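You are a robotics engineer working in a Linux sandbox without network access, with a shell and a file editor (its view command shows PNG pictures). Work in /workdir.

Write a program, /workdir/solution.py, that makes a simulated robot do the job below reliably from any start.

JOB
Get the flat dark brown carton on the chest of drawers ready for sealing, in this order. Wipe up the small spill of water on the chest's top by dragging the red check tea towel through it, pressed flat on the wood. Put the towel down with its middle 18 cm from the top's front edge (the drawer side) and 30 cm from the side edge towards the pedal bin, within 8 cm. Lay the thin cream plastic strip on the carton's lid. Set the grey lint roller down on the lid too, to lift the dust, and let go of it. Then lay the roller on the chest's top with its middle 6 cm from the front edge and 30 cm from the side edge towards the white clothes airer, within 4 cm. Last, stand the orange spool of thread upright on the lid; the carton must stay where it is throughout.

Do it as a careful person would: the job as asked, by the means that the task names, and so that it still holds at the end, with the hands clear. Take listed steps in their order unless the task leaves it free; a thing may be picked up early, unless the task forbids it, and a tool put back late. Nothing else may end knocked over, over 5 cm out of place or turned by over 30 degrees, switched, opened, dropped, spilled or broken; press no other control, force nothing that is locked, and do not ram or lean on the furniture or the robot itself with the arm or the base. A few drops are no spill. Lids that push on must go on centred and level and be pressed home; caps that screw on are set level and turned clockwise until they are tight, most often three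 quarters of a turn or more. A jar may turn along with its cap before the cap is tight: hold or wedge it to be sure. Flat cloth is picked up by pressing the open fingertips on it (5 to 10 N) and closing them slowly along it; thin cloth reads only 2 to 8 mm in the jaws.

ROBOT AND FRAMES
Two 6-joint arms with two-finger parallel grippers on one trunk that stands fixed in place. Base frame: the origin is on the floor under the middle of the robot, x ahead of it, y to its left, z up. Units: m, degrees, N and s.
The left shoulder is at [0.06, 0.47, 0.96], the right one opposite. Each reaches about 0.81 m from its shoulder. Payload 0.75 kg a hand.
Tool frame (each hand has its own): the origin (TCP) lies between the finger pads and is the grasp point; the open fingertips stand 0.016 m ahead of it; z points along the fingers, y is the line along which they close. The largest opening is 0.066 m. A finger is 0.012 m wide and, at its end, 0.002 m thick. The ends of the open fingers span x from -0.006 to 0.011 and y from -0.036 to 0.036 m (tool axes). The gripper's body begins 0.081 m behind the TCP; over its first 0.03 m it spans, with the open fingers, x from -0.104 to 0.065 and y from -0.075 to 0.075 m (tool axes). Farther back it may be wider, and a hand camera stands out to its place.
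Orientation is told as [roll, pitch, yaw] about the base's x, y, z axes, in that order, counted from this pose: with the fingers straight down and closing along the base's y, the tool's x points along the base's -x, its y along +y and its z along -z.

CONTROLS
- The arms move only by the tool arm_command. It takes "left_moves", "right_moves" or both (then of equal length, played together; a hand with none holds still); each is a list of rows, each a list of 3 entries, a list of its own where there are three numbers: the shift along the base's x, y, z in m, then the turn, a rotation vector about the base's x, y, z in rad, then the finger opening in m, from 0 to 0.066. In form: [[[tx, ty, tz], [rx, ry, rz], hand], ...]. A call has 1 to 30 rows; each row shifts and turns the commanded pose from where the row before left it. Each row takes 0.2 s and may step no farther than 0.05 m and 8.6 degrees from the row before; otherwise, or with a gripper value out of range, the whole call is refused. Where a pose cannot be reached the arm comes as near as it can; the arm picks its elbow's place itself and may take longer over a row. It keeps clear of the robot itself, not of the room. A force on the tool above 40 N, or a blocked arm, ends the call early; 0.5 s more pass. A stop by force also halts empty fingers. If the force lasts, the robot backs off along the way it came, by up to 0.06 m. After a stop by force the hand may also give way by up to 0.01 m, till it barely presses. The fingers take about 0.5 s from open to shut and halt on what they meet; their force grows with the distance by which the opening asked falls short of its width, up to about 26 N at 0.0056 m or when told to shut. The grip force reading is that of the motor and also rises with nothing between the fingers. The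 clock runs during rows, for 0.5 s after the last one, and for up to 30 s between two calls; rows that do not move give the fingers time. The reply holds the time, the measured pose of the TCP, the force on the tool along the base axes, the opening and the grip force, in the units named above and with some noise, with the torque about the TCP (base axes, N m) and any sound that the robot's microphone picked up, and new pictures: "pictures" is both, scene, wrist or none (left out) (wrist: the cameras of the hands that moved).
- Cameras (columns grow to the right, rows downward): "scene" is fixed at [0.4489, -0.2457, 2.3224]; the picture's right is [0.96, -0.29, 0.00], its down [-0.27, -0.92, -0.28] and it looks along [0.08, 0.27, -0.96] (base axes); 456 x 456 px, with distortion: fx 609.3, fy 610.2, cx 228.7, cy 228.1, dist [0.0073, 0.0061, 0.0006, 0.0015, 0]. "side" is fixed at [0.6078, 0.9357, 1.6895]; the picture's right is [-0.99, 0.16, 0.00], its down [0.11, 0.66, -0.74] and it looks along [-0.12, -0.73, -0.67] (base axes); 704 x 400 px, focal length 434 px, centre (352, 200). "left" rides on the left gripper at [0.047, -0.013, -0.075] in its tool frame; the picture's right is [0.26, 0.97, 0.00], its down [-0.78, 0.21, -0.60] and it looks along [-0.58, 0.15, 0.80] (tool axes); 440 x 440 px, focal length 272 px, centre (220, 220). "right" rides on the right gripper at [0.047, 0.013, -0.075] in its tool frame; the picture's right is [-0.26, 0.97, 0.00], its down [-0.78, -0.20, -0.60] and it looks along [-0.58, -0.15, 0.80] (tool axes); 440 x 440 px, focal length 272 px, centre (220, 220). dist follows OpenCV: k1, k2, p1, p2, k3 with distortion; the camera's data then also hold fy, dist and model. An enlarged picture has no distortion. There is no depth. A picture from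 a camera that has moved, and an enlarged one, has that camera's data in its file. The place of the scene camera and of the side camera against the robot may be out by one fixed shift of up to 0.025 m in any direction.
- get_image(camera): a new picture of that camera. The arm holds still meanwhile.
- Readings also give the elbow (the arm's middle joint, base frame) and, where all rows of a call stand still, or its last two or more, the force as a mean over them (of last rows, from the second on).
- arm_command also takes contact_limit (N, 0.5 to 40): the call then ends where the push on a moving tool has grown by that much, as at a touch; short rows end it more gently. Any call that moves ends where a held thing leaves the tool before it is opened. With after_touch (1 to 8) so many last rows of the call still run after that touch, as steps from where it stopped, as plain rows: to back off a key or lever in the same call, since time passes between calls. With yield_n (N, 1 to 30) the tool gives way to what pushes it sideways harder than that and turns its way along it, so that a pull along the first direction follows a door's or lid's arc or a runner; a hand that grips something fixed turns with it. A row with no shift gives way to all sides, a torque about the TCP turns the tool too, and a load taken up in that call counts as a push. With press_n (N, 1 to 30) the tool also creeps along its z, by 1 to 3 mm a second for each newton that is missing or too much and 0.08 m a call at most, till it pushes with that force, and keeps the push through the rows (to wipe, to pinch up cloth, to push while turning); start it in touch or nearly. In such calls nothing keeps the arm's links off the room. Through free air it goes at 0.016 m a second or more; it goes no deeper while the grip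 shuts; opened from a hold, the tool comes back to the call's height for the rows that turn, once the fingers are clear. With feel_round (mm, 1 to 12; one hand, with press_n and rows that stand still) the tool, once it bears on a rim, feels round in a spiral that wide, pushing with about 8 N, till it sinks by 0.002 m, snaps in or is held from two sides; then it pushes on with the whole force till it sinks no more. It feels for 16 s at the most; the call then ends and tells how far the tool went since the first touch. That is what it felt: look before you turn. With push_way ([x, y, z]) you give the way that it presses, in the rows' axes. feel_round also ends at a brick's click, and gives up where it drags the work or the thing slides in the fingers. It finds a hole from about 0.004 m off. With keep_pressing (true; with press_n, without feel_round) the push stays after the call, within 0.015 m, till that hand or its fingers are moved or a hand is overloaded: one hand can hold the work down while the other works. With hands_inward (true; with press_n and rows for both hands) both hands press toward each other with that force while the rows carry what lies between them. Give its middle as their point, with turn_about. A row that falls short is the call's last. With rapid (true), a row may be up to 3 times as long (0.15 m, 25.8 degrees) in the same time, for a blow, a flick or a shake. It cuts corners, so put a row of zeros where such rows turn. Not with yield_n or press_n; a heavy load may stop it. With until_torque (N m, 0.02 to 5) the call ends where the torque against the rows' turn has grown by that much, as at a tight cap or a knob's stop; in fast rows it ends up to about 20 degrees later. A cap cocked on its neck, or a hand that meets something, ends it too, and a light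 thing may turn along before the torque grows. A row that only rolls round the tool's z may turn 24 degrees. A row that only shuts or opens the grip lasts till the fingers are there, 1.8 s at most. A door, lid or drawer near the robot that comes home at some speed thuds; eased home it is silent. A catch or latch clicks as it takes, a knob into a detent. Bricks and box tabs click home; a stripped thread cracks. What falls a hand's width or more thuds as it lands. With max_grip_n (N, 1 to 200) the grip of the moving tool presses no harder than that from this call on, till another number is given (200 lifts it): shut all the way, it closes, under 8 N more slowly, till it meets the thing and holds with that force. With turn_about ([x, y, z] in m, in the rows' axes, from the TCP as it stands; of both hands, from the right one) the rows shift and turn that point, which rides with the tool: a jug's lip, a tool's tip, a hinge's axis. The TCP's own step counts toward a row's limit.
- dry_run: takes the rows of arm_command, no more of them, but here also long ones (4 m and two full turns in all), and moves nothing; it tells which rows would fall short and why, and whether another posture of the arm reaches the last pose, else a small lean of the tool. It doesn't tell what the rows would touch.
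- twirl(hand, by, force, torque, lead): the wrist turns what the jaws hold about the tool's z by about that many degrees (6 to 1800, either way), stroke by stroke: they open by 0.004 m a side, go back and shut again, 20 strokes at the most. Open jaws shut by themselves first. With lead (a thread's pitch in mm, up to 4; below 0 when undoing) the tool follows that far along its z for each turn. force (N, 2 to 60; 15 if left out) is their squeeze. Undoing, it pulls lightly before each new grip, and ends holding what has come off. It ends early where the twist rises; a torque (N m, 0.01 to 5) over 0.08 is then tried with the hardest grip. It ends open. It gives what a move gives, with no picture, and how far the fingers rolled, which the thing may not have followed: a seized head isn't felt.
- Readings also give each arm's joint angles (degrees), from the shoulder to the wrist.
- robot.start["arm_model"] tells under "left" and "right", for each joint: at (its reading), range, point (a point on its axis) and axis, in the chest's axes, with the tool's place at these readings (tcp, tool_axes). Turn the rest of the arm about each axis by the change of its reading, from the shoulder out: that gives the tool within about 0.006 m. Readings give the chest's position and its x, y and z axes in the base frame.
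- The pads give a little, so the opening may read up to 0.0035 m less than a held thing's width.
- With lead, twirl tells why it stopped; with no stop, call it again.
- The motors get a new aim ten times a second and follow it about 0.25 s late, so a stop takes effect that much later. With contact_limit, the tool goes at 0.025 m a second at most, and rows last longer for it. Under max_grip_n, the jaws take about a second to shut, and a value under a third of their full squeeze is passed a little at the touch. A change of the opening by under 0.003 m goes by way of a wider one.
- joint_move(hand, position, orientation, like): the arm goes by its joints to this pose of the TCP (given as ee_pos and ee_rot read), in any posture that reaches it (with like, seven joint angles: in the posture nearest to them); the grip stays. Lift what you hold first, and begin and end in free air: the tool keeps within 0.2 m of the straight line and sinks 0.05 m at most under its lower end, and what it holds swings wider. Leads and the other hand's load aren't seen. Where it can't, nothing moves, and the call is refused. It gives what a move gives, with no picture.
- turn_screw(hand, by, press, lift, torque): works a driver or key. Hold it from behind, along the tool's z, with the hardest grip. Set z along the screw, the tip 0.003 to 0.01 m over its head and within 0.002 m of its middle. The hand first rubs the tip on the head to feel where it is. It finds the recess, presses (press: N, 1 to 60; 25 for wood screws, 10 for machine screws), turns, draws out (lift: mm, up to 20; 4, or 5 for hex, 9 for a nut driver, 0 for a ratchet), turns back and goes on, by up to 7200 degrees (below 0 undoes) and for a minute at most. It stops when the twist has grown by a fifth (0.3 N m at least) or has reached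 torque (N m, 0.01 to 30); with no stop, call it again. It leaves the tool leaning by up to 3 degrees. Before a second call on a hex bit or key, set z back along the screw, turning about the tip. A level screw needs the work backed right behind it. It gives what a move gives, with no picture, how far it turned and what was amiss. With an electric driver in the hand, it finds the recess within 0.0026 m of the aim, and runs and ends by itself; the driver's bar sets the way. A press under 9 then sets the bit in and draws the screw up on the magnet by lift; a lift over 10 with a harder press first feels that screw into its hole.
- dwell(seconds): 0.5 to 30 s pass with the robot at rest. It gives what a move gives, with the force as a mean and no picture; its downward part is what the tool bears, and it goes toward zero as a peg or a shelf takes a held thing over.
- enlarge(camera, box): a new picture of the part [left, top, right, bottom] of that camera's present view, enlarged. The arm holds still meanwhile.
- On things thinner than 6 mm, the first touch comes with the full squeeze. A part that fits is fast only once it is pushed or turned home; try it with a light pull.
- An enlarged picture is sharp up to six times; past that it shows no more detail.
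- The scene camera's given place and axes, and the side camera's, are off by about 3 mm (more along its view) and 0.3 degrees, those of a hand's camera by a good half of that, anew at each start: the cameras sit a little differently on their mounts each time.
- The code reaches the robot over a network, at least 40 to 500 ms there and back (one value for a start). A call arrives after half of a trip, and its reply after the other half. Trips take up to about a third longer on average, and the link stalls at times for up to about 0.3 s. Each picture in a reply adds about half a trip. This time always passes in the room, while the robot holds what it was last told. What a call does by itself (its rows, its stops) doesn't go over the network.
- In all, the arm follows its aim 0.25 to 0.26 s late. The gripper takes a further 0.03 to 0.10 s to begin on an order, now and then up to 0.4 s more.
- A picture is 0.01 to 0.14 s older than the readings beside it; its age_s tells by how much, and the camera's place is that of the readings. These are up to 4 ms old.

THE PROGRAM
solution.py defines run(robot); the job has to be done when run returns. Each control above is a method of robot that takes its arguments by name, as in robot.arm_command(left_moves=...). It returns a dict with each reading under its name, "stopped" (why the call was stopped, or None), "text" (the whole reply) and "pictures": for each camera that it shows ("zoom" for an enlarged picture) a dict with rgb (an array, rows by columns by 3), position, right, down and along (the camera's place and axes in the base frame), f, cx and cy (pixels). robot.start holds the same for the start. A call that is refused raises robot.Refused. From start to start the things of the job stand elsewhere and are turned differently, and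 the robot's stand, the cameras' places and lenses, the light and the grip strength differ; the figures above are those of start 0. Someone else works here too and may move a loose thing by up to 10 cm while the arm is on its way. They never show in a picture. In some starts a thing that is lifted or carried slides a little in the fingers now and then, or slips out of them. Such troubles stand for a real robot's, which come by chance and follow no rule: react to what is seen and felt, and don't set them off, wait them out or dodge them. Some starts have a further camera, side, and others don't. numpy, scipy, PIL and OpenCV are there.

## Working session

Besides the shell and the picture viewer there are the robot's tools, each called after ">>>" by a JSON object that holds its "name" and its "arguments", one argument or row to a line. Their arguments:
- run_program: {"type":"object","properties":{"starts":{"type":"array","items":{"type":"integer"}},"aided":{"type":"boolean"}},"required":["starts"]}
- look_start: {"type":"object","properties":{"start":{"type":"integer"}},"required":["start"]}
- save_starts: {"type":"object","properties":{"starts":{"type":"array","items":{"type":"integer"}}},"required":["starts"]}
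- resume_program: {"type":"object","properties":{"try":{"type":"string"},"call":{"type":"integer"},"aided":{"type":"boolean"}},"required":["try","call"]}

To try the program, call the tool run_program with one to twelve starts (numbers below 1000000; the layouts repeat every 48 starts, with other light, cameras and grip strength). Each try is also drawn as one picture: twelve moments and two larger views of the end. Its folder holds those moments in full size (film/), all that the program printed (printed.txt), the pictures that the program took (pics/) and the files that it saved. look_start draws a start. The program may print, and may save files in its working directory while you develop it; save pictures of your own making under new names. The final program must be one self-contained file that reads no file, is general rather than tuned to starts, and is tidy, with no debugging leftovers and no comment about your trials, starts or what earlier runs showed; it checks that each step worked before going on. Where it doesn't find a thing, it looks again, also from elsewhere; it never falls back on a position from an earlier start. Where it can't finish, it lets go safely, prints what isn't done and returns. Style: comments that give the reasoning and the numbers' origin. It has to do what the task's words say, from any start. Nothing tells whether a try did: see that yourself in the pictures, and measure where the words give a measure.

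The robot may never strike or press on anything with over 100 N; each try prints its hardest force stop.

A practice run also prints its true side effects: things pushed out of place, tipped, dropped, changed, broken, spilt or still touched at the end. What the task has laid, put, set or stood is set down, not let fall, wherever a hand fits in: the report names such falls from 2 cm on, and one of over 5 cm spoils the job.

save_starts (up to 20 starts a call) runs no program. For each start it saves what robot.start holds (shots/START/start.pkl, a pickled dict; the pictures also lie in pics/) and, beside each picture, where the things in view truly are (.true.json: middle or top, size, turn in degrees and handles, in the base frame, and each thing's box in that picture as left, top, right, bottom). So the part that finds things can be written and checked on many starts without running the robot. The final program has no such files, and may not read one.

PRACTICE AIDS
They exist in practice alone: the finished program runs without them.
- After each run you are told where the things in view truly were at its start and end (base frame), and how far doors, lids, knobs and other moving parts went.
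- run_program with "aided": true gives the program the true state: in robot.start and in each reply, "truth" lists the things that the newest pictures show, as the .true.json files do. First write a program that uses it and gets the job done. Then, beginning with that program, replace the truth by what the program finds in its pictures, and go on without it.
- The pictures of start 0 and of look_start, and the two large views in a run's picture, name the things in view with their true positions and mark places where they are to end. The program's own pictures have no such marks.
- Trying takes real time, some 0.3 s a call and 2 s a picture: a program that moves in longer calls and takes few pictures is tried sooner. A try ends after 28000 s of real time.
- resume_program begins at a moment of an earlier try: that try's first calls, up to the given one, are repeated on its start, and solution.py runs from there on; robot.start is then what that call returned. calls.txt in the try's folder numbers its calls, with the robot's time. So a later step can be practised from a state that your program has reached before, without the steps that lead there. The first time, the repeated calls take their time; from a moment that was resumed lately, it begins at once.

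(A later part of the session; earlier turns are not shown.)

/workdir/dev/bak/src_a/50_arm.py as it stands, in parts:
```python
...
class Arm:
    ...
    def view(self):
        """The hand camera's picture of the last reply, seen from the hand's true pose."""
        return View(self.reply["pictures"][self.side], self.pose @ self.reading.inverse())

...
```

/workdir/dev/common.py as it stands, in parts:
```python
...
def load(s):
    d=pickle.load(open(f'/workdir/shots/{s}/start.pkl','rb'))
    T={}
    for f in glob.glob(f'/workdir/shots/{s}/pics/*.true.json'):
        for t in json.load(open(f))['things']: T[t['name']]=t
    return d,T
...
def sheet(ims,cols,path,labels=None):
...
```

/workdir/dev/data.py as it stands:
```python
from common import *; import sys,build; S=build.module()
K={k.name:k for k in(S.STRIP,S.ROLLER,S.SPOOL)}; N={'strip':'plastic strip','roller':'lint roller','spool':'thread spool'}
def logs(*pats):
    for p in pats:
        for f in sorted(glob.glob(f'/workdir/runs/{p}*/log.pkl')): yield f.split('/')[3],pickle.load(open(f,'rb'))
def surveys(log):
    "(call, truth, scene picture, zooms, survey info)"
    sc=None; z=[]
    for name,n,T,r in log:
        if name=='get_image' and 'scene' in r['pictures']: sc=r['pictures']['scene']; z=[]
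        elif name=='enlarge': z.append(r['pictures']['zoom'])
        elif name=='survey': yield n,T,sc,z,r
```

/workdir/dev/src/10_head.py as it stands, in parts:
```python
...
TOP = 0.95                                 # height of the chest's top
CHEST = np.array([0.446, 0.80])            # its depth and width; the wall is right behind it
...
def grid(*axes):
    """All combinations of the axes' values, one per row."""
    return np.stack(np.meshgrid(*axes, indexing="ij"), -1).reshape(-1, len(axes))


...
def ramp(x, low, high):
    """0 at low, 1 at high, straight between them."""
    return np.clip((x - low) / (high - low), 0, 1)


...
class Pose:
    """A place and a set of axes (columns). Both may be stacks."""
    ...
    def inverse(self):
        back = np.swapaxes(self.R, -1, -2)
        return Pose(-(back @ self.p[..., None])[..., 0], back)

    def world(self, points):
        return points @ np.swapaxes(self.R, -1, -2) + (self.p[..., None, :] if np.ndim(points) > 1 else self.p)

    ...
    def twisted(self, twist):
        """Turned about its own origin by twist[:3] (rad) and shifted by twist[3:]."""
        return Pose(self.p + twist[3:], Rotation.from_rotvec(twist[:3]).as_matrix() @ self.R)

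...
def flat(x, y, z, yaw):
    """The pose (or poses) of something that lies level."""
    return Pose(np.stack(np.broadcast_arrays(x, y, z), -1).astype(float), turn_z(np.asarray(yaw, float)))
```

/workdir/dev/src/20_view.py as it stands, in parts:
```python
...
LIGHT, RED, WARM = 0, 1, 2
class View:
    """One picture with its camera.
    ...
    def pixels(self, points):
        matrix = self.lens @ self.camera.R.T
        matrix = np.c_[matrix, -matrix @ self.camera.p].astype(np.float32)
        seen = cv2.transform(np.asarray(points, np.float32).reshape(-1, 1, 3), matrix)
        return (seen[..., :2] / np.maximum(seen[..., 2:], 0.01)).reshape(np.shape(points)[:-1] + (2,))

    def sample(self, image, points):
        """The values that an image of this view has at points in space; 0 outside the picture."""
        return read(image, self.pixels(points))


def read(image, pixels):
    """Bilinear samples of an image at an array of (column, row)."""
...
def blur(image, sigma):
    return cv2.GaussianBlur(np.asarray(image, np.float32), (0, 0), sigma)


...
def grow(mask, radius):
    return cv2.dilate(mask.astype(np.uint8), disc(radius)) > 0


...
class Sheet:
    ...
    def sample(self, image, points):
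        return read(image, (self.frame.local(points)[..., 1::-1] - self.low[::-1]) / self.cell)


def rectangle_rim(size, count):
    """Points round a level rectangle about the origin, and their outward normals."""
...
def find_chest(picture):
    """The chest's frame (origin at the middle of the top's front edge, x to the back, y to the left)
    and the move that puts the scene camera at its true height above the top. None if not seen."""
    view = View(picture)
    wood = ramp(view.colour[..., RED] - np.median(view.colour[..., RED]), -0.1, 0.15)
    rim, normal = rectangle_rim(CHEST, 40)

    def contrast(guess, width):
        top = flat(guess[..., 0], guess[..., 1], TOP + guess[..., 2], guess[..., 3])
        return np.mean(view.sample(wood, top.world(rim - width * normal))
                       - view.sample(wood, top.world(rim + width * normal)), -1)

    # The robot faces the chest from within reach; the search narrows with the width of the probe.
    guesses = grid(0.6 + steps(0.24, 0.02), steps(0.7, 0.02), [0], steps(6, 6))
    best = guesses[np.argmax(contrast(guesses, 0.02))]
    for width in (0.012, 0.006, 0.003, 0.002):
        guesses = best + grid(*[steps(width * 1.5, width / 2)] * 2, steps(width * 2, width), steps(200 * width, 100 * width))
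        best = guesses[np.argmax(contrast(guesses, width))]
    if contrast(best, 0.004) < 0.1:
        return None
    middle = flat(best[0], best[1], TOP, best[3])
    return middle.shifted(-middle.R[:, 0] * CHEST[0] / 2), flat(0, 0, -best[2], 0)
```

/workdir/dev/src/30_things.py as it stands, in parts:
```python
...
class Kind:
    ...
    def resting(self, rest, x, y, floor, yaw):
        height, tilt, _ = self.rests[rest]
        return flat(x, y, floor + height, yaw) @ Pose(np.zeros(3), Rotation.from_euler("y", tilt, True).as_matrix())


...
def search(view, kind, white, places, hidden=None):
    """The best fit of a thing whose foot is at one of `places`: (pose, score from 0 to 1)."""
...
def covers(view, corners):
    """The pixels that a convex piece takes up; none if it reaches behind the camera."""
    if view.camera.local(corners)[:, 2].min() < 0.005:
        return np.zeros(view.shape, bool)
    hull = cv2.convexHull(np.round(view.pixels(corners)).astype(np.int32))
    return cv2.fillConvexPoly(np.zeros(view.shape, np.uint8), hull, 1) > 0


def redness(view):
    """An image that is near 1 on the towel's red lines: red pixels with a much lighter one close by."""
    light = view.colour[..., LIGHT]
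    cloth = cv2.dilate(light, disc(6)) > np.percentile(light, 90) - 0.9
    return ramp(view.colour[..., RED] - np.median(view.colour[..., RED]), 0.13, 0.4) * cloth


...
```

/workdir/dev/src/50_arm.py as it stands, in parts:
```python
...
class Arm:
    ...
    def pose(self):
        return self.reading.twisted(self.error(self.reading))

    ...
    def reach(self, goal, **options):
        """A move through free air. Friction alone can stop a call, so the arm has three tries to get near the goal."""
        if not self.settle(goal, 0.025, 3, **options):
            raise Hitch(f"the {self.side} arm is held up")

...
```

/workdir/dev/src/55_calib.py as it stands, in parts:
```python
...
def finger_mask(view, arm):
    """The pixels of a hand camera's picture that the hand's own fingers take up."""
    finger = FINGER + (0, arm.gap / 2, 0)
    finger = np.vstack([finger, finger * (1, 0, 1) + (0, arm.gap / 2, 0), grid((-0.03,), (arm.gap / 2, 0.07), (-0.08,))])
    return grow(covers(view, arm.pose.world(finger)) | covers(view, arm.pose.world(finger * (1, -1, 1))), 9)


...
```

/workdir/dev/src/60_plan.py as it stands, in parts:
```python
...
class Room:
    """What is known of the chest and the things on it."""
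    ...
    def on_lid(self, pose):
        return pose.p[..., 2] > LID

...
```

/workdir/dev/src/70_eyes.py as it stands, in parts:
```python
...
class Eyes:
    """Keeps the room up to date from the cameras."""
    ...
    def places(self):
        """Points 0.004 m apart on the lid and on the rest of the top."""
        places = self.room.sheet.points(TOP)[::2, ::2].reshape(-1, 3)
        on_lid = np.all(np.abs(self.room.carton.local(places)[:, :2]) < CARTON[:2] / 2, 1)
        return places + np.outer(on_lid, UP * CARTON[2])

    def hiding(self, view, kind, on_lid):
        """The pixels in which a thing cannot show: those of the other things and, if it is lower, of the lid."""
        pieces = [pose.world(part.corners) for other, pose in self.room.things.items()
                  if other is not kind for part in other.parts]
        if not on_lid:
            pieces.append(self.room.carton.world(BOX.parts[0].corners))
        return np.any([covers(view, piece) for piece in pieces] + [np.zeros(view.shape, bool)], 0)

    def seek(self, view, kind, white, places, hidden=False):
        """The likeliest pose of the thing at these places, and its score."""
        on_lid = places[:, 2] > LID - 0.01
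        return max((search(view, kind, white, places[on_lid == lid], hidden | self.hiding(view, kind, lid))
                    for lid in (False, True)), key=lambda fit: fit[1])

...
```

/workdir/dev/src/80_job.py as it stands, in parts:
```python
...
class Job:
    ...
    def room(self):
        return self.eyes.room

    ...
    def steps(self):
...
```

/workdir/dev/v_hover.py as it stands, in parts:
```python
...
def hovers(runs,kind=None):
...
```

View /workdir/v/t.png

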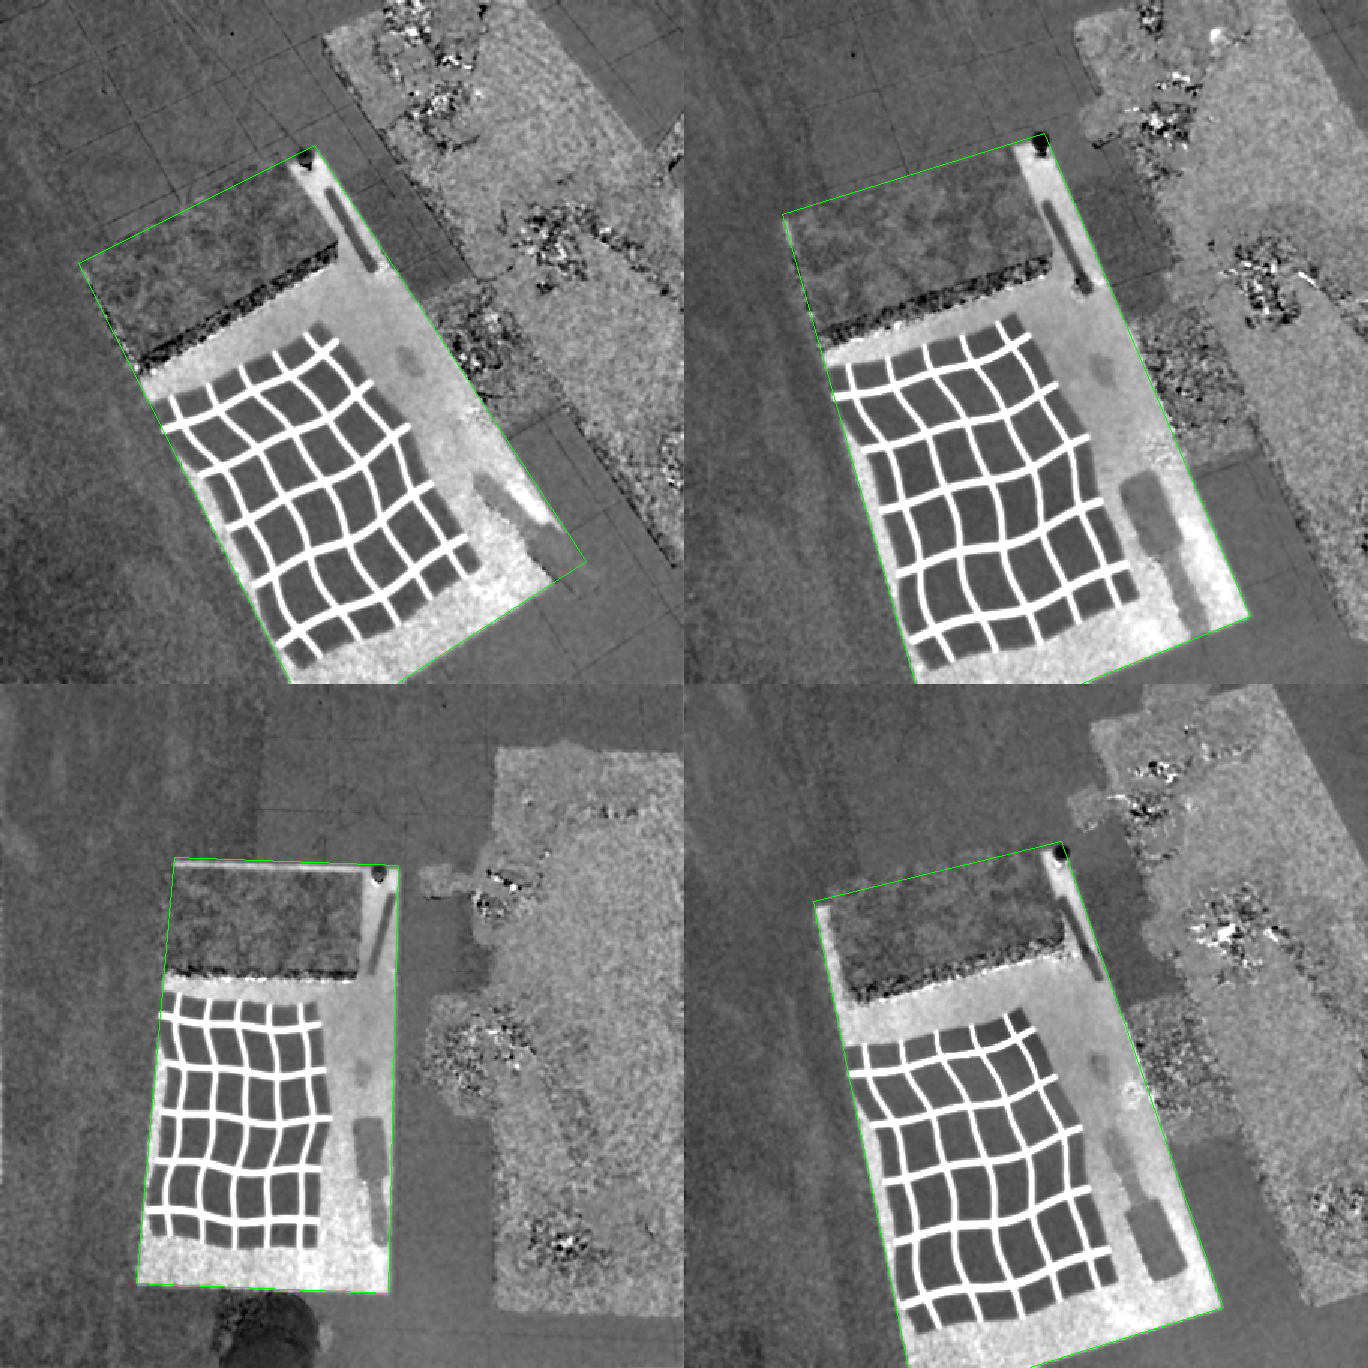

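```bash
cd /workdir/dev; python - <<'E'
def sub(f,a,b):
    t=open(f).read(); assert t.count(a)==1,(f,a,t.count(a)); open(f,'w').write(t.replace(a,b))
t=open('src/20_view.py').read(); a=t.index('    wood = ramp(view.colour[..., RED] - np.median'); b=t.index('    middle = flat(best[0], best[1], TOP, best[3])')
t=t[:a]+'''    wood = ramp(view.colour[..., RED] - np.median(view.colour[..., RED]), -0.1, 0.15)
    rim, normal = rectangle_rim(CHEST, 100)

    def contrast(guess, width, every=1):
        top = flat(guess[..., 0], guess[..., 1], TOP + guess[..., 2], guess[..., 3])
        inside, outside = (view.sample(wood, top.world((rim + side * width * normal)[::every])) for side in (-1, 1))
        return inside - outside

    # The robot faces the chest from within reach; the search narrows with the width of the probe.
    guesses = grid(0.6 + steps(0.24, 0.02), steps(0.7, 0.02), [0], steps(6, 6))
    best = guesses[np.argmax(contrast(guesses, 0.02, 3).mean(-1))]
    for width in (0.012, 0.006, 0.003, 0.002):
        # The carton can hide much of an edge, so the fine fits use only the stretches with wood well inside them.
        bare = 1 if width > 0.01 else ramp(contrast(best, 0.018), 0.15, 0.3)
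        guesses = best + grid(*[steps(width * 1.5, width / 2)] * 2, steps(width * 3, width), steps(200 * width, 100 * width))
        best = guesses[np.argmax(np.mean(contrast(guesses, width) * bare, -1))]
    if contrast(best, 0.004).mean() < 0.1:
        return None
'''+t[b:]
open('src/20_view.py','w').write(t)
E
cat > t_chest.py <<'E'
from data import *
sh=pickle.load(open('shifts.pkl','rb')); E=[]
for s in range(36):
    d,T=load(s); c,mv=S.find_chest(d['pictures']['scene']); O=np.array(T['chest of drawers top']['top'])-[0.223,0,0]
    E.append(np.r_[(c.p-O+sh[s])[:2]*1000,(mv.p[2]-sh[s][2])*1000,c.yaw])
E=np.array(E); print('mean',E.mean(0).round(1),'sd',E.std(0).round(1),'max',np.abs(E).max(0).round(1),np.abs(E).argmax(0))
for run,log in logs('013','014'):
    n,T,sc,z,r=next(surveys(log)); c,mv=S.find_chest(sc); print(run[4:],((c.p-r['chest'][0])*1000).round()[:2],round(mv.p[2]*1000),round(r['move'][2]*1000),end=' | ')
E
python t_chest.py; echo; python - <<'E'
import re,glob,numpy as np
R={}
for f in glob.glob('/workdir/runs/01[34]_*/log.txt'):
    prev=''
    for l in open(f):
        m=re.search(r'find (\w+) ([\d.]+)/([\d.]+) err\[(\S+) (\S+) (\S+)\]',l)
        if m:
            e=np.hypot(float(m[4]),float(m[5])); R.setdefault((m[1],'hand' if ' mv ' in prev and int(l.split()[0])-int(prev.split()[0])==1 else 'zoom','true' if e<22 else 'false'),[]).append((float(m[2]),float(m[3])))
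        prev=l
for k in sorted(R): a=np.array(R[k]); print(k,len(a),np.percentile(a[:,0],[0,5,50,95,100]).round(2),np.percentile(a[:,1],[0,5,25,50,95,100]).round(2))
E
grep "find roller" ../runs/014_start12/log.txt | sed -n '5,14p'
```

```text
mean [ 0.9  2.3 -0.8 -0. ] sd [ 1.3 16.1  4.8  0.4] max [ 6.9 97.2 19.1  2.2] [3 3 3 3]
start0 [-1.  0.] 8 6 | start1 [ 0. -1.] 11 11 | start10 [1. 0.] 3 0 | start13 [-1.  0.] 3 3 | start6 [-0. -0.] 9 7 | start7 [0. 0.] 4 0 | start11 [-1.  1.] 2 -1 | start12 [2. 2.] -6 -17 | start14 [-1.  0.] 12 12 | start17 [-1.  1.] 2 0 | start2 [-1.  1.] 12 11 | start21 [-2.  1.] 9 9 | start25 [-0. -1.] 11 11 | start26 [ 0. -1.] 6 6 | start31 [ 1. -1.] 4 6 | start35 [-2. -3.] -7 -2 | start8 [-0. -0.] -13 -13 | start9 [ 0. -1.] 9 8 | 
('roller', 'hand', 'false') 7 [0.13 0.13 0.15 0.15 0.15] [0.59 0.59 0.59 0.6  0.65 0.67]
('roller', 'hand', 'true') 3 [0.33 0.33 0.36 0.4  0.4 ] [0.93 0.93 0.94 0.96 0.97 0.97]
('roller', 'zoom', 'false') 17 [0.16 0.16 0.22 0.27 0.27] [0.25 0.26 0.5  0.5  0.54 0.54]
('roller', 'zoom', 'true') 176 [0.23 0.26 0.44 0.65 0.71] [0.39 0.55 0.67 0.81 0.9  0.93]
('spool', 'zoom', 'true') 149 [0.31 0.36 0.62 0.74 0.8 ] [0.79 0.8  0.82 0.87 0.95 0.99]
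('strip', 'hand', 'false') 5 [0.24 0.25 0.49 0.67 0.71] [0.59 0.6  0.63 0.78 0.86 0.87]
('strip', 'hand', 'true') 3 [0.59 0.61 0.81 0.83 0.83] [0.91 0.91 0.92 0.92 0.94 0.94]
('strip', 'zoom', 'false') 17 [0.28 0.3  0.36 0.43 0.44] [0.39 0.4  0.41 0.42 0.49 0.49]
('strip', 'zoom', 'true') 179 [0.33 0.35 0.52 0.92 0.94] [0.67 0.73 0.8  0.92 0.99 0.99]
101 202.5   find roller 0.58/0.80 err[4 7 -1] 0deg tilt0
130 258.5   find roller 0.47/0.88 err[4 14 -0] -0deg tilt0
160 301.9   find roller 0.26/0.55 err[6 11 -1] 0deg tilt0
161 301.9   find roller 0.27/0.56 err[6 11 -1] 0deg tilt0
162 301.9   find roller 0.28/0.55 err[6 11 -1] 0deg tilt0
163 301.9   find roller 0.16/0.26 err[-44 398 -1] 31deg tilt0
164 301.9   find roller 0.21/0.50 err[214 282 -1] 40deg tilt0
168 301.9   find roller 0.28/0.56 err[6 11 -1] 0deg tilt0
169 301.9   find roller 0.27/0.55 err[6 11 -1] 0deg tilt0
170 301.9   find roller 0.26/0.55 err[6 11 -1] 0deg tilt0
```

```bash
cd /workdir/dev; python - <<'E'
from data import *
from v_hover import draw
ims=[]
d,T=load(3); sc=d['pictures']['scene']; ch,mv=S.find_chest(sc); v=S.View(sc,mv); im=sc['rgb'].copy()
c=ch.world(np.array([[0,-.4,0],[.446,-.4,0],[.446,.4,0],[0,.4,0]])); cv2.polylines(im,[np.round(v.pixels(c)).astype(np.int32)],True,(0,255,0),1); ims.append(im)
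red=v.colour[...,1]-np.median(v.colour[...,1]); ims.append((S.ramp(red,-0.1,0.15)*255).astype(np.uint8))
for run,log in logs('014_start12'):
    for n,T,sc,z,r in surveys(log):
        if n==166: ims.append(z[0]['rgb']); ims.append(z[4]['rgb'])
    for name,n,T,r in log:
        if name=='get_image' and n in(219,277): ims.append(list(r['pictures'].values())[0]['rgb'])
sheet(ims,3,'/workdir/v/t.png')
E
grep -h "find roller" ../runs/01[34]*/log.txt | awk '{split($5,a,"/"); if (a[2]<0.68) print}' | grep -E "err\[-?1?[0-9] -?1?[0-9] " | awk '{print $5}' | tr '\n' ' '
```

```text
0.26/0.65 0.25/0.66 0.26/0.55 0.27/0.56 0.28/0.55 0.28/0.56 0.27/0.55 0.26/0.55 0.26/0.55 0.27/0.56 0.26/0.56 0.26/0.55 0.27/0.54 0.27/0.55 0.27/0.56 0.25/0.55 0.27/0.55 0.26/0.56 0.27/0.55 0.27/0.56 0.26/0.56 0.27/0.55 0.28/0.56 0.27/0.56 0.27/0.55 0.26/0.56 0.25/0.55 0.27/0.55 0.26/0.57 0.28/0.55 0.27/0.55 0.27/0.54 0.28/0.55 0.27/0.56 0.28/0.55 0.27/0.56 0.26/0.55 0.27/0.52 0.27/0.53 0.23/0.39 0.26/0.52 0.28/0.53 0.23/0.40 0.32/0.67 0.31/0.66 
```

View /workdir/v/t.png

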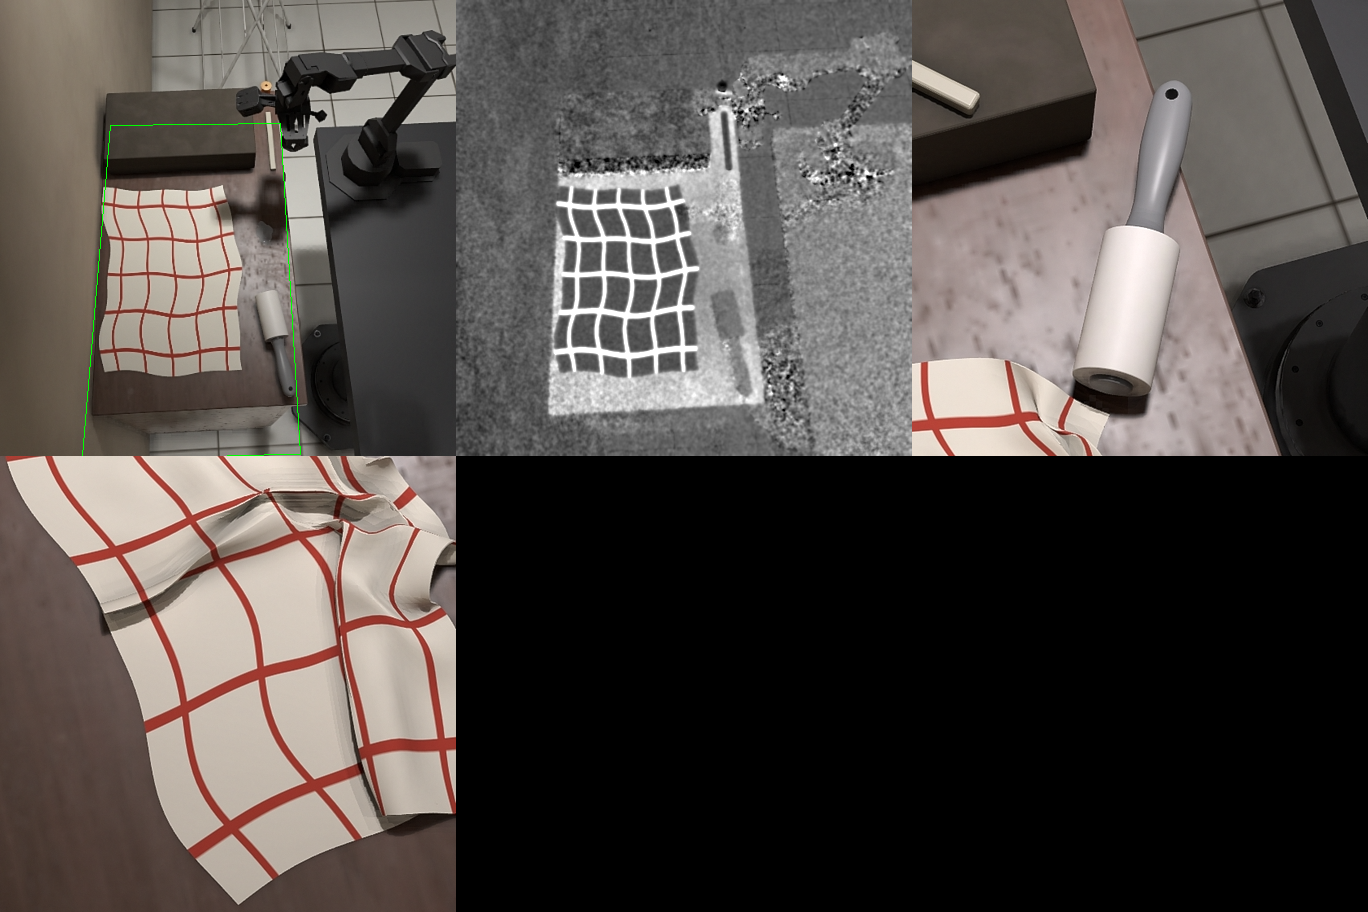

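```bash
cd /workdir/dev; python - <<'E'
def sub(f,a,b):
    t=open(f).read(); assert t.count(a)==1,(f,a,t.count(a)); open(f,'w').write(t.replace(a,b))
sub('src/20_view.py',"wood = ramp(view.colour[..., RED] - np.median(view.colour[..., RED]), -0.1, 0.15)","wood = np.clip(view.colour[..., RED] - np.median(view.colour[..., RED]), -0.1, 0.15) / 0.25")
E
python t_chest.py | head -1
cat > mkset.py <<'E'
"labelled candidates: (kind, label, cam, picture, move, pose, hidden, colour score, tag)"
from data import *; from v_hover import hovers
out=[]; rng=np.random.default_rng(1)
def true_pose(k,T,shift):
    t=T[N[k.name]]; c=np.array(t['centre'])+shift
    if k is S.SPOOL: return k.resting(0 if t['tilt']<45 else 1,c[0],c[1],c[2]-(0.0215 if t['tilt']<45 else 0.014),0)
    return S.flat(*c,t['yaw'])
for run,log in logs(*sys.argv[2:]):
    seen=set(); white=None
    for n,T,sc,zs,r in surveys(log):
        ch=S.Pose(*r['chest']); move=S.flat(*r['move'],0); shift=ch.p-(np.array(T['chest of drawers top']['top'])-[0.223,0,0])
        e=S.Eyes(None,{}); e.room=room=S.Room(ch); c=T['brown carton']; room.carton=S.flat(*(np.array(c['centre'])+shift),c['yaw'])
        room.things={k:true_pose(k,T,shift) for k in K.values()}; places=e.places(); white=r['white']
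        for z in zs:
            v=S.View(z,move); px=v.pixels(places); inview=np.all((px>40)&(px<416),1)
            for k in K.values():
                p=room.things[k]; off=np.linalg.norm((places-p.p)[:,:2],axis=1)
                key=(k.name,tuple(np.round(p.p/0.02)),tuple(np.round(v.camera.R[:,2]*50)),round(z['cx']/60),round(z['cy']/60),round(z['f']/300))
                if key in seen: continue
                seen.add(key)
                if np.linalg.norm(v.pixels(p.p)-228)<50 and (k is S.SPOOL)==(z['f']>4000):
                    q,s=e.seek(v,k,white,places[off<0.025])
                    if q is not None: out.append((k.name,1,'zoom',z,move,q,e.hiding(v,k,room.on_lid(q)),s,f'{run} {n}'))
                if (k is S.SPOOL)==(z['f']>4000) or k is S.SPOOL and rng.random()<0.3:
                    mask=np.any([S.covers(v,p.world(part.corners)) for part in k.parts],0)
                    q,s=e.seek(v,k,white,places[inview&(off>0.03)],S.grow(mask,4))
                    if q is not None and s>0.1: out.append((k.name,0,'zoom',z,move,q,e.hiding(v,k,room.on_lid(q))|S.grow(mask,4),s,f'{run} {n}'))
    print(run,len(out),flush=True)
    for j,(run_,n,T,r,arm,k,old) in enumerate(hovers([run])):
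        v=arm.view(); m=S.finger_mask(v,arm); pic=r['reply']['pictures'][arm.side]; mv=arm.pose@arm.reading.inverse()
        p=true_pose(k,T,r['shift']); tag=f"{run} {n} {r['dist']}"
        if np.linalg.norm(p.p-old.p)>0.022: continue
        out.append((k.name,1,'hover',pic,mv,old,m,r['dist'],tag))
        for j in range(2):
            a=rng.uniform(0,6.28); L=rng.uniform(0.025,0.07)
            out.append((k.name,0,'hover',pic,mv,old.twisted(np.r_[0,0,np.radians(rng.uniform(-5,5)),L*np.cos(a),L*np.sin(a),0]),m,r['dist'],tag))
pickle.dump([(a,b,c,d,(m.p,m.R),(q.p,q.R),np.packbits(h),s,t) for a,b,c,d,m,q,h,s,t in out],open(sys.argv[1],'wb'))
E
export OMP_NUM_THREADS=1; (python mkset.py setA.pkl 013 014_start2 014_start8 > /tmp/a.txt 2>&1 &); timeout 570 python mkset.py setB.pkl 014_start1 014_start3 014_start9 2>&1 | tail -3; tail -3 /tmp/a.txt
```

```text
mean [ 0.7 18.7 -1.6  0.1] sd [ 1.2 63.1  4.4  0.4] max [  4.4 239.8  23.2   2.2] [33  8 33 33]
014_start31 272
014_start35 315
014_start9 380
013_start10 186
013_start13 268
013_start6 331
```

```bash
cd /workdir/dev; python - <<'E'
def sub(f,a,b):
    t=open(f).read(); assert t.count(a)==1,(f,a,t.count(a)); open(f,'w').write(t.replace(a,b))
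t=open('src/20_view.py').read(); a=t.index('    wood = np.clip(view.colour'); b=t.index('    for width in (0.012, 0.006, 0.003, 0.002):')
t=t[:a]+'''    light, wood = view.colour[..., LIGHT], np.clip(view.colour[..., RED] - np.median(view.colour[..., RED]), -0.1, 0.15) / 0.25
    rim, normal = rectangle_rim(CHEST, 100)

    def top(guess):
        return flat(guess[..., 0], guess[..., 1], TOP + guess[..., 2], guess[..., 3])

    def contrast(guess, width, every=1):
        inside, outside = (view.sample(wood, top(guess).world((rim + side * width * normal)[::every])) for side in (-1, 1))
        return inside - outside

    # The robot faces the chest from within reach. The carton's side can pass for an edge of the top,
    # so the first guess must also hold no floor: nothing light that is neither wood nor near the towel's lines.
    no_floor = (blur(wood, 2) > 0.15) | grow(redness(view) > 0.5, 14) | (light < np.percentile(light, 90) - 0.8)
    guesses = grid(0.6 + steps(0.24, 0.02), steps(0.7, 0.02), [0], steps(6, 6))
    within = top(guesses).world(grid(steps(0.2, 0.04), steps(0.38, 0.02), [0]))
    best = guesses[np.argmax(contrast(guesses, 0.02, 3).mean(-1) + 2 * view.sample(no_floor, within).mean(-1))]
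'''+t[b:]
t=t.replace("        # The carton can hide much of an edge, so the fine fits use only the stretches with wood well inside them.","        # The search narrows with the probe. As the carton can hide much of an edge, the fine fits\n        # use only the stretches that have wood well inside them.")
open('src/20_view.py','w').write(t)
E
python t_chest.py; cat /tmp/a.txt | tail -2
```

```text
mean [ 0.8 -0.5 -1.6  0. ] sd [0.8 0.9 3.5 0.2] max [ 2.7  3.1 16.2  0.3] [ 4 33 33  1]
start0 [-1.  0.] 8 6 | start1 [ 0. -1.] 11 11 | start10 [1. 0.] 3 0 | start13 [-1.  0.] 3 3 | start6 [-0. -0.] 9 7 | start7 [0. 1.] 4 0 | start11 [-1.  1.] 2 -1 | start12 [2. 2.] -6 -17 | start14 [-1.  0.] 14 12 | start17 [-1.  1.] 2 0 | start2 [-2.  1.] 12 11 | start21 [-2.  1.] 9 9 | start25 [-0. -1.] 11 11 | start26 [ 0. -1.] 6 6 | start31 [ 0. -1.] 1 6 | start35 [-2. -3.] -6 -2 | start8 [-0. -0.] -14 -13 | start9 [ 0. -0.] 10 8 | 014_start2 476
014_start21 551
```

```bash
cd /workdir/dev; ls; wc -l src/*; cat /tmp/a.txt | tail -3; ls -la setA.pkl setB.pkl
```

```text
S
__pycache__
bak
build.py
carries.py
common.py
data.py
errmodel.py
fake.py
handerr.pkl
handerr.py
lg.sh
mkset.py
overview.py
setB.pkl
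shifts.pkl
src
stats.py
t2.py
t_arm.py
t_cal.py
t_chest.py
t_chest2.py
t_dbg.py
t_edge.py
t_edge3.py
t_moved.py
t_plan.py
t_spill.py
t_spill0.py
t_things.py
tail_dev.py
v_held.py
v_hover.py
v_over.py
v_roller.py
v_spool.py
wipeview.py
x_pics.py
x_shape.py
xlib.py
  102 src/10_head.py
  122 src/20_view.py
  232 src/30_things.py
  200 src/50_arm.py
   85 src/55_calib.py
  269 src/60_plan.py
  171 src/70_eyes.py
  356 src/80_job.py
 1537 total
014_start2 476
014_start21 551
014_start25 595
-rw-r--r-- 1 agent agent 108372095 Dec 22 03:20 setB.pklls: cannot access 'setA.pkl': No such file or directory
```

```bash
cd /workdir/dev; cat src/10_head.py src/20_view.py
```

```text
"""Gets the carton on the chest of drawers ready for sealing.

All places are in the base frame as the scene camera sees it. That camera may be shifted, and the
hands are not quite where their motors say, so each hand first finds its true pose in this frame
by looking at the towel's check pattern. The hand camera has a last look before every grasp, and
the scene camera checks every step. Units: m, degrees, N.
"""
from contextlib import suppress
from dataclasses import dataclass
from typing import Callable

import cv2
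import numpy as np
from scipy import ndimage
from scipy.spatial.transform import Rotation

# ------------------------------------------------------------------ the things and the job
# Sizes are those of the things themselves, measured on rectified pictures.
TOP = 0.95                                 # height of the chest's top
CHEST = np.array([0.446, 0.80])            # its depth and width; the wall is right behind it
CARTON = np.array([0.36, 0.19, 0.075])
LID = TOP + CARTON[2]

# From the job: (from the front edge, to the left of the top's middle). The pedal bin stands on the
# left and the airer on the right, so 0.30 m from their side edges is 0.10 m off the middle.
TOWEL_GOAL, TOWEL_WITHIN = np.array([0.18, CHEST[1] / 2 - 0.30]), 0.08
ROLLER_GOAL, ROLLER_WITHIN = np.array([0.06, 0.30 - CHEST[1] / 2]), 0.04

UP = np.array([0.0, 0.0, 1.0])


class GiveUp(Exception):
    """The job cannot be finished; the text says why."""


class Hitch(GiveUp):
    """This attempt cannot go on, but another one may succeed after a new look at the room."""


def turn_z(yaw):
    """Rotation matrix (or a stack of them) about the vertical."""
    return Rotation.from_rotvec(np.radians(yaw)[..., None] * UP).as_matrix()


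def unit(v):
    return v / np.linalg.norm(v, axis=-1, keepdims=True)


def grid(*axes):
    """All combinations of the axes' values, one per row."""
    return np.stack(np.meshgrid(*axes, indexing="ij"), -1).reshape(-1, len(axes))


def steps(half, step):
    """Values from -half to half, with 0 among them."""
    count = round(half / step)
    return np.arange(-count, count + 1) * step


def ramp(x, low, high):
    """0 at low, 1 at high, straight between them."""
    return np.clip((x - low) / (high - low), 0, 1)


@dataclass
class Pose:
    """A place and a set of axes (columns). Both may be stacks."""
    p: np.ndarray
    R: np.ndarray

    def __matmul__(self, other):
        return Pose(self.p + (self.R @ other.p[..., None])[..., 0], self.R @ other.R)

    def __getitem__(self, index):
        return Pose(self.p[index], self.R[index])

    def inverse(self):
        back = np.swapaxes(self.R, -1, -2)
        return Pose(-(back @ self.p[..., None])[..., 0], back)

    def world(self, points):
        return points @ np.swapaxes(self.R, -1, -2) + (self.p[..., None, :] if np.ndim(points) > 1 else self.p)

    def local(self, points):
        return (points - self.p) @ self.R

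    def shifted(self, by):
        return Pose(self.p + by, self.R)

    def twisted(self, twist):
        """Turned about its own origin by twist[:3] (rad) and shifted by twist[3:]."""
        return Pose(self.p + twist[3:], Rotation.from_rotvec(twist[:3]).as_matrix() @ self.R)

    @property
    def yaw(self):
        return np.degrees(np.arctan2(self.R[..., 1, 0], self.R[..., 0, 0]))


def flat(x, y, z, yaw):
    """The pose (or poses) of something that lies level."""
    return Pose(np.stack(np.broadcast_arrays(x, y, z), -1).astype(float), turn_z(np.asarray(yaw, float)))


# ------------------------------------------------------------------ pictures
LIGHT, RED, WARM = 0, 1, 2


class View:
    """One picture with its camera.

    Colours are logarithms, so that a camera's gain and cast are mere offsets: LIGHT is green,
    RED is red + blue - 2 green, WARM is red - blue. RED hardly changes with shadow or glare: it
    is 0.09 higher on the wood and over 0.25 higher on the towel's lines than on anything pale.
    """

    def __init__(self, picture, move=None):
        self.camera = Pose(np.array(picture["position"], float),
                           np.array([picture[k] for k in ("right", "down", "along")], float).T)
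        if move is not None:
            self.camera = move @ self.camera
        self.focal = picture["f"]
        self.lens = np.array([[self.focal, 0, picture["cx"] - 0.5],
                              [0, picture.get("fy") or self.focal, picture["cy"] - 0.5], [0, 0, 1]])
        rgb = picture["rgb"].astype(np.float32)
        if picture.get("dist") is not None:
            rgb = cv2.undistort(rgb, self.lens, np.array(picture["dist"], float))
        # The blur and the 6 grey levels keep the grain of dark pixels from ruling the logarithm.
        r, g, b = cv2.split(np.log(blur(rgb, 0.7) + 6))
        self.colour = np.dstack([g, r + b - 2 * g, r - b])
        self.shape = g.shape

    def pixels(self, points):
        matrix = self.lens @ self.camera.R.T
        matrix = np.c_[matrix, -matrix @ self.camera.p].astype(np.float32)
        seen = cv2.transform(np.asarray(points, np.float32).reshape(-1, 1, 3), matrix)
        return (seen[..., :2] / np.maximum(seen[..., 2:], 0.01)).reshape(np.shape(points)[:-1] + (2,))

    def sample(self, image, points):
        """The values that an image of this view has at points in space; 0 outside the picture."""
        return read(image, self.pixels(points))


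def read(image, pixels):
    """Bilinear samples of an image at an array of (column, row)."""
    at = pixels.reshape(-1, 2).astype(np.float32)
    # cv2.remap takes less than 32767 places a side, so they are folded into rows.
    folded = np.resize(at, (len(at) // 1024 + 1, 1024, 2))
    values = cv2.remap(np.asarray(image, np.float32), folded, None, cv2.INTER_LINEAR)
    return values.reshape((-1,) + image.shape[2:])[:len(at)].reshape(pixels.shape[:-1] + image.shape[2:])


def blur(image, sigma):
    return cv2.GaussianBlur(np.asarray(image, np.float32), (0, 0), sigma)


def disc(radius):
    return cv2.getStructuringElement(cv2.MORPH_ELLIPSE, (2 * int(round(radius)) + 1,) * 2)


def grow(mask, radius):
    return cv2.dilate(mask.astype(np.uint8), disc(radius)) > 0


def biggest(mask):
    labels, count = ndimage.label(mask)
    return labels == 1 + np.argmax(np.bincount(labels.ravel(), minlength=2)[1:])


class Sheet:
    """A grid of square cells over a level rectangle, given in the axes of a pose."""

    def __init__(self, frame, low, high, cell):
        self.frame, self.low, self.cell = frame, np.array(low, float), cell
        along, across = (np.arange(a, b + cell / 2, cell) for a, b in zip(low, high))
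        self.flat = grid(along, across).reshape(len(along), len(across), 2)

    def points(self, height):
        return self.frame.world(np.dstack([self.flat, np.full(self.flat.shape[:2], height - self.frame.p[2])]))

    def sample(self, image, points):
        return read(image, (self.frame.local(points)[..., 1::-1] - self.low[::-1]) / self.cell)


def rectangle_rim(size, count):
    """Points round a level rectangle about the origin, and their outward normals."""
    points, normals = [], []
    for normal in ([1, 0], [-1, 0], [0, 1], [0, -1]):
        along = np.linspace(-0.48, 0.48, count)[:, None] * np.abs(normal[::-1])
        points.append((np.array(normal) / 2 + along) * size[:2])
        normals.append(np.tile(normal, (count, 1)))
    return (np.pad(np.vstack(a).astype(float), ((0, 0), (0, 1))) for a in (points, normals))


def find_chest(picture):
    """The chest's frame (origin at the middle of the top's front edge, x to the back, y to the left)
    and the move that puts the scene camera at its true height above the top. None if not seen."""
    view = View(picture)
    light, wood = view.colour[..., LIGHT], np.clip(view.colour[..., RED] - np.median(view.colour[..., RED]), -0.1, 0.15) / 0.25
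    rim, normal = rectangle_rim(CHEST, 100)

    def top(guess):
        return flat(guess[..., 0], guess[..., 1], TOP + guess[..., 2], guess[..., 3])

    def contrast(guess, width, every=1):
        inside, outside = (view.sample(wood, top(guess).world((rim + side * width * normal)[::every])) for side in (-1, 1))
        return inside - outside

    # The robot faces the chest from within reach. The carton's side can pass for an edge of the top,
    # so the first guess must also hold no floor: nothing light that is neither wood nor near the towel's lines.
    no_floor = (blur(wood, 2) > 0.15) | grow(redness(view) > 0.5, 14) | (light < np.percentile(light, 90) - 0.8)
    guesses = grid(0.6 + steps(0.24, 0.02), steps(0.7, 0.02), [0], steps(6, 6))
    within = top(guesses).world(grid(steps(0.2, 0.04), steps(0.38, 0.02), [0]))
    best = guesses[np.argmax(contrast(guesses, 0.02, 3).mean(-1) + 2 * view.sample(no_floor, within).mean(-1))]
    for width in (0.012, 0.006, 0.003, 0.002):
        # The search narrows with the probe. As the carton can hide much of an edge, the fine fits
        # use only the stretches that have wood well inside them.
        bare = 1 if width > 0.01 else ramp(contrast(best, 0.018), 0.15, 0.3)
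        guesses = best + grid(*[steps(width * 1.5, width / 2)] * 2, steps(width * 3, width), steps(200 * width, 100 * width))
        best = guesses[np.argmax(np.mean(contrast(guesses, width) * bare, -1))]
    if contrast(best, 0.004).mean() < 0.1:
        return None
    middle = flat(best[0], best[1], TOP, best[3])
    return middle.shifted(-middle.R[:, 0] * CHEST[0] / 2), flat(0, 0, -best[2], 0)
```

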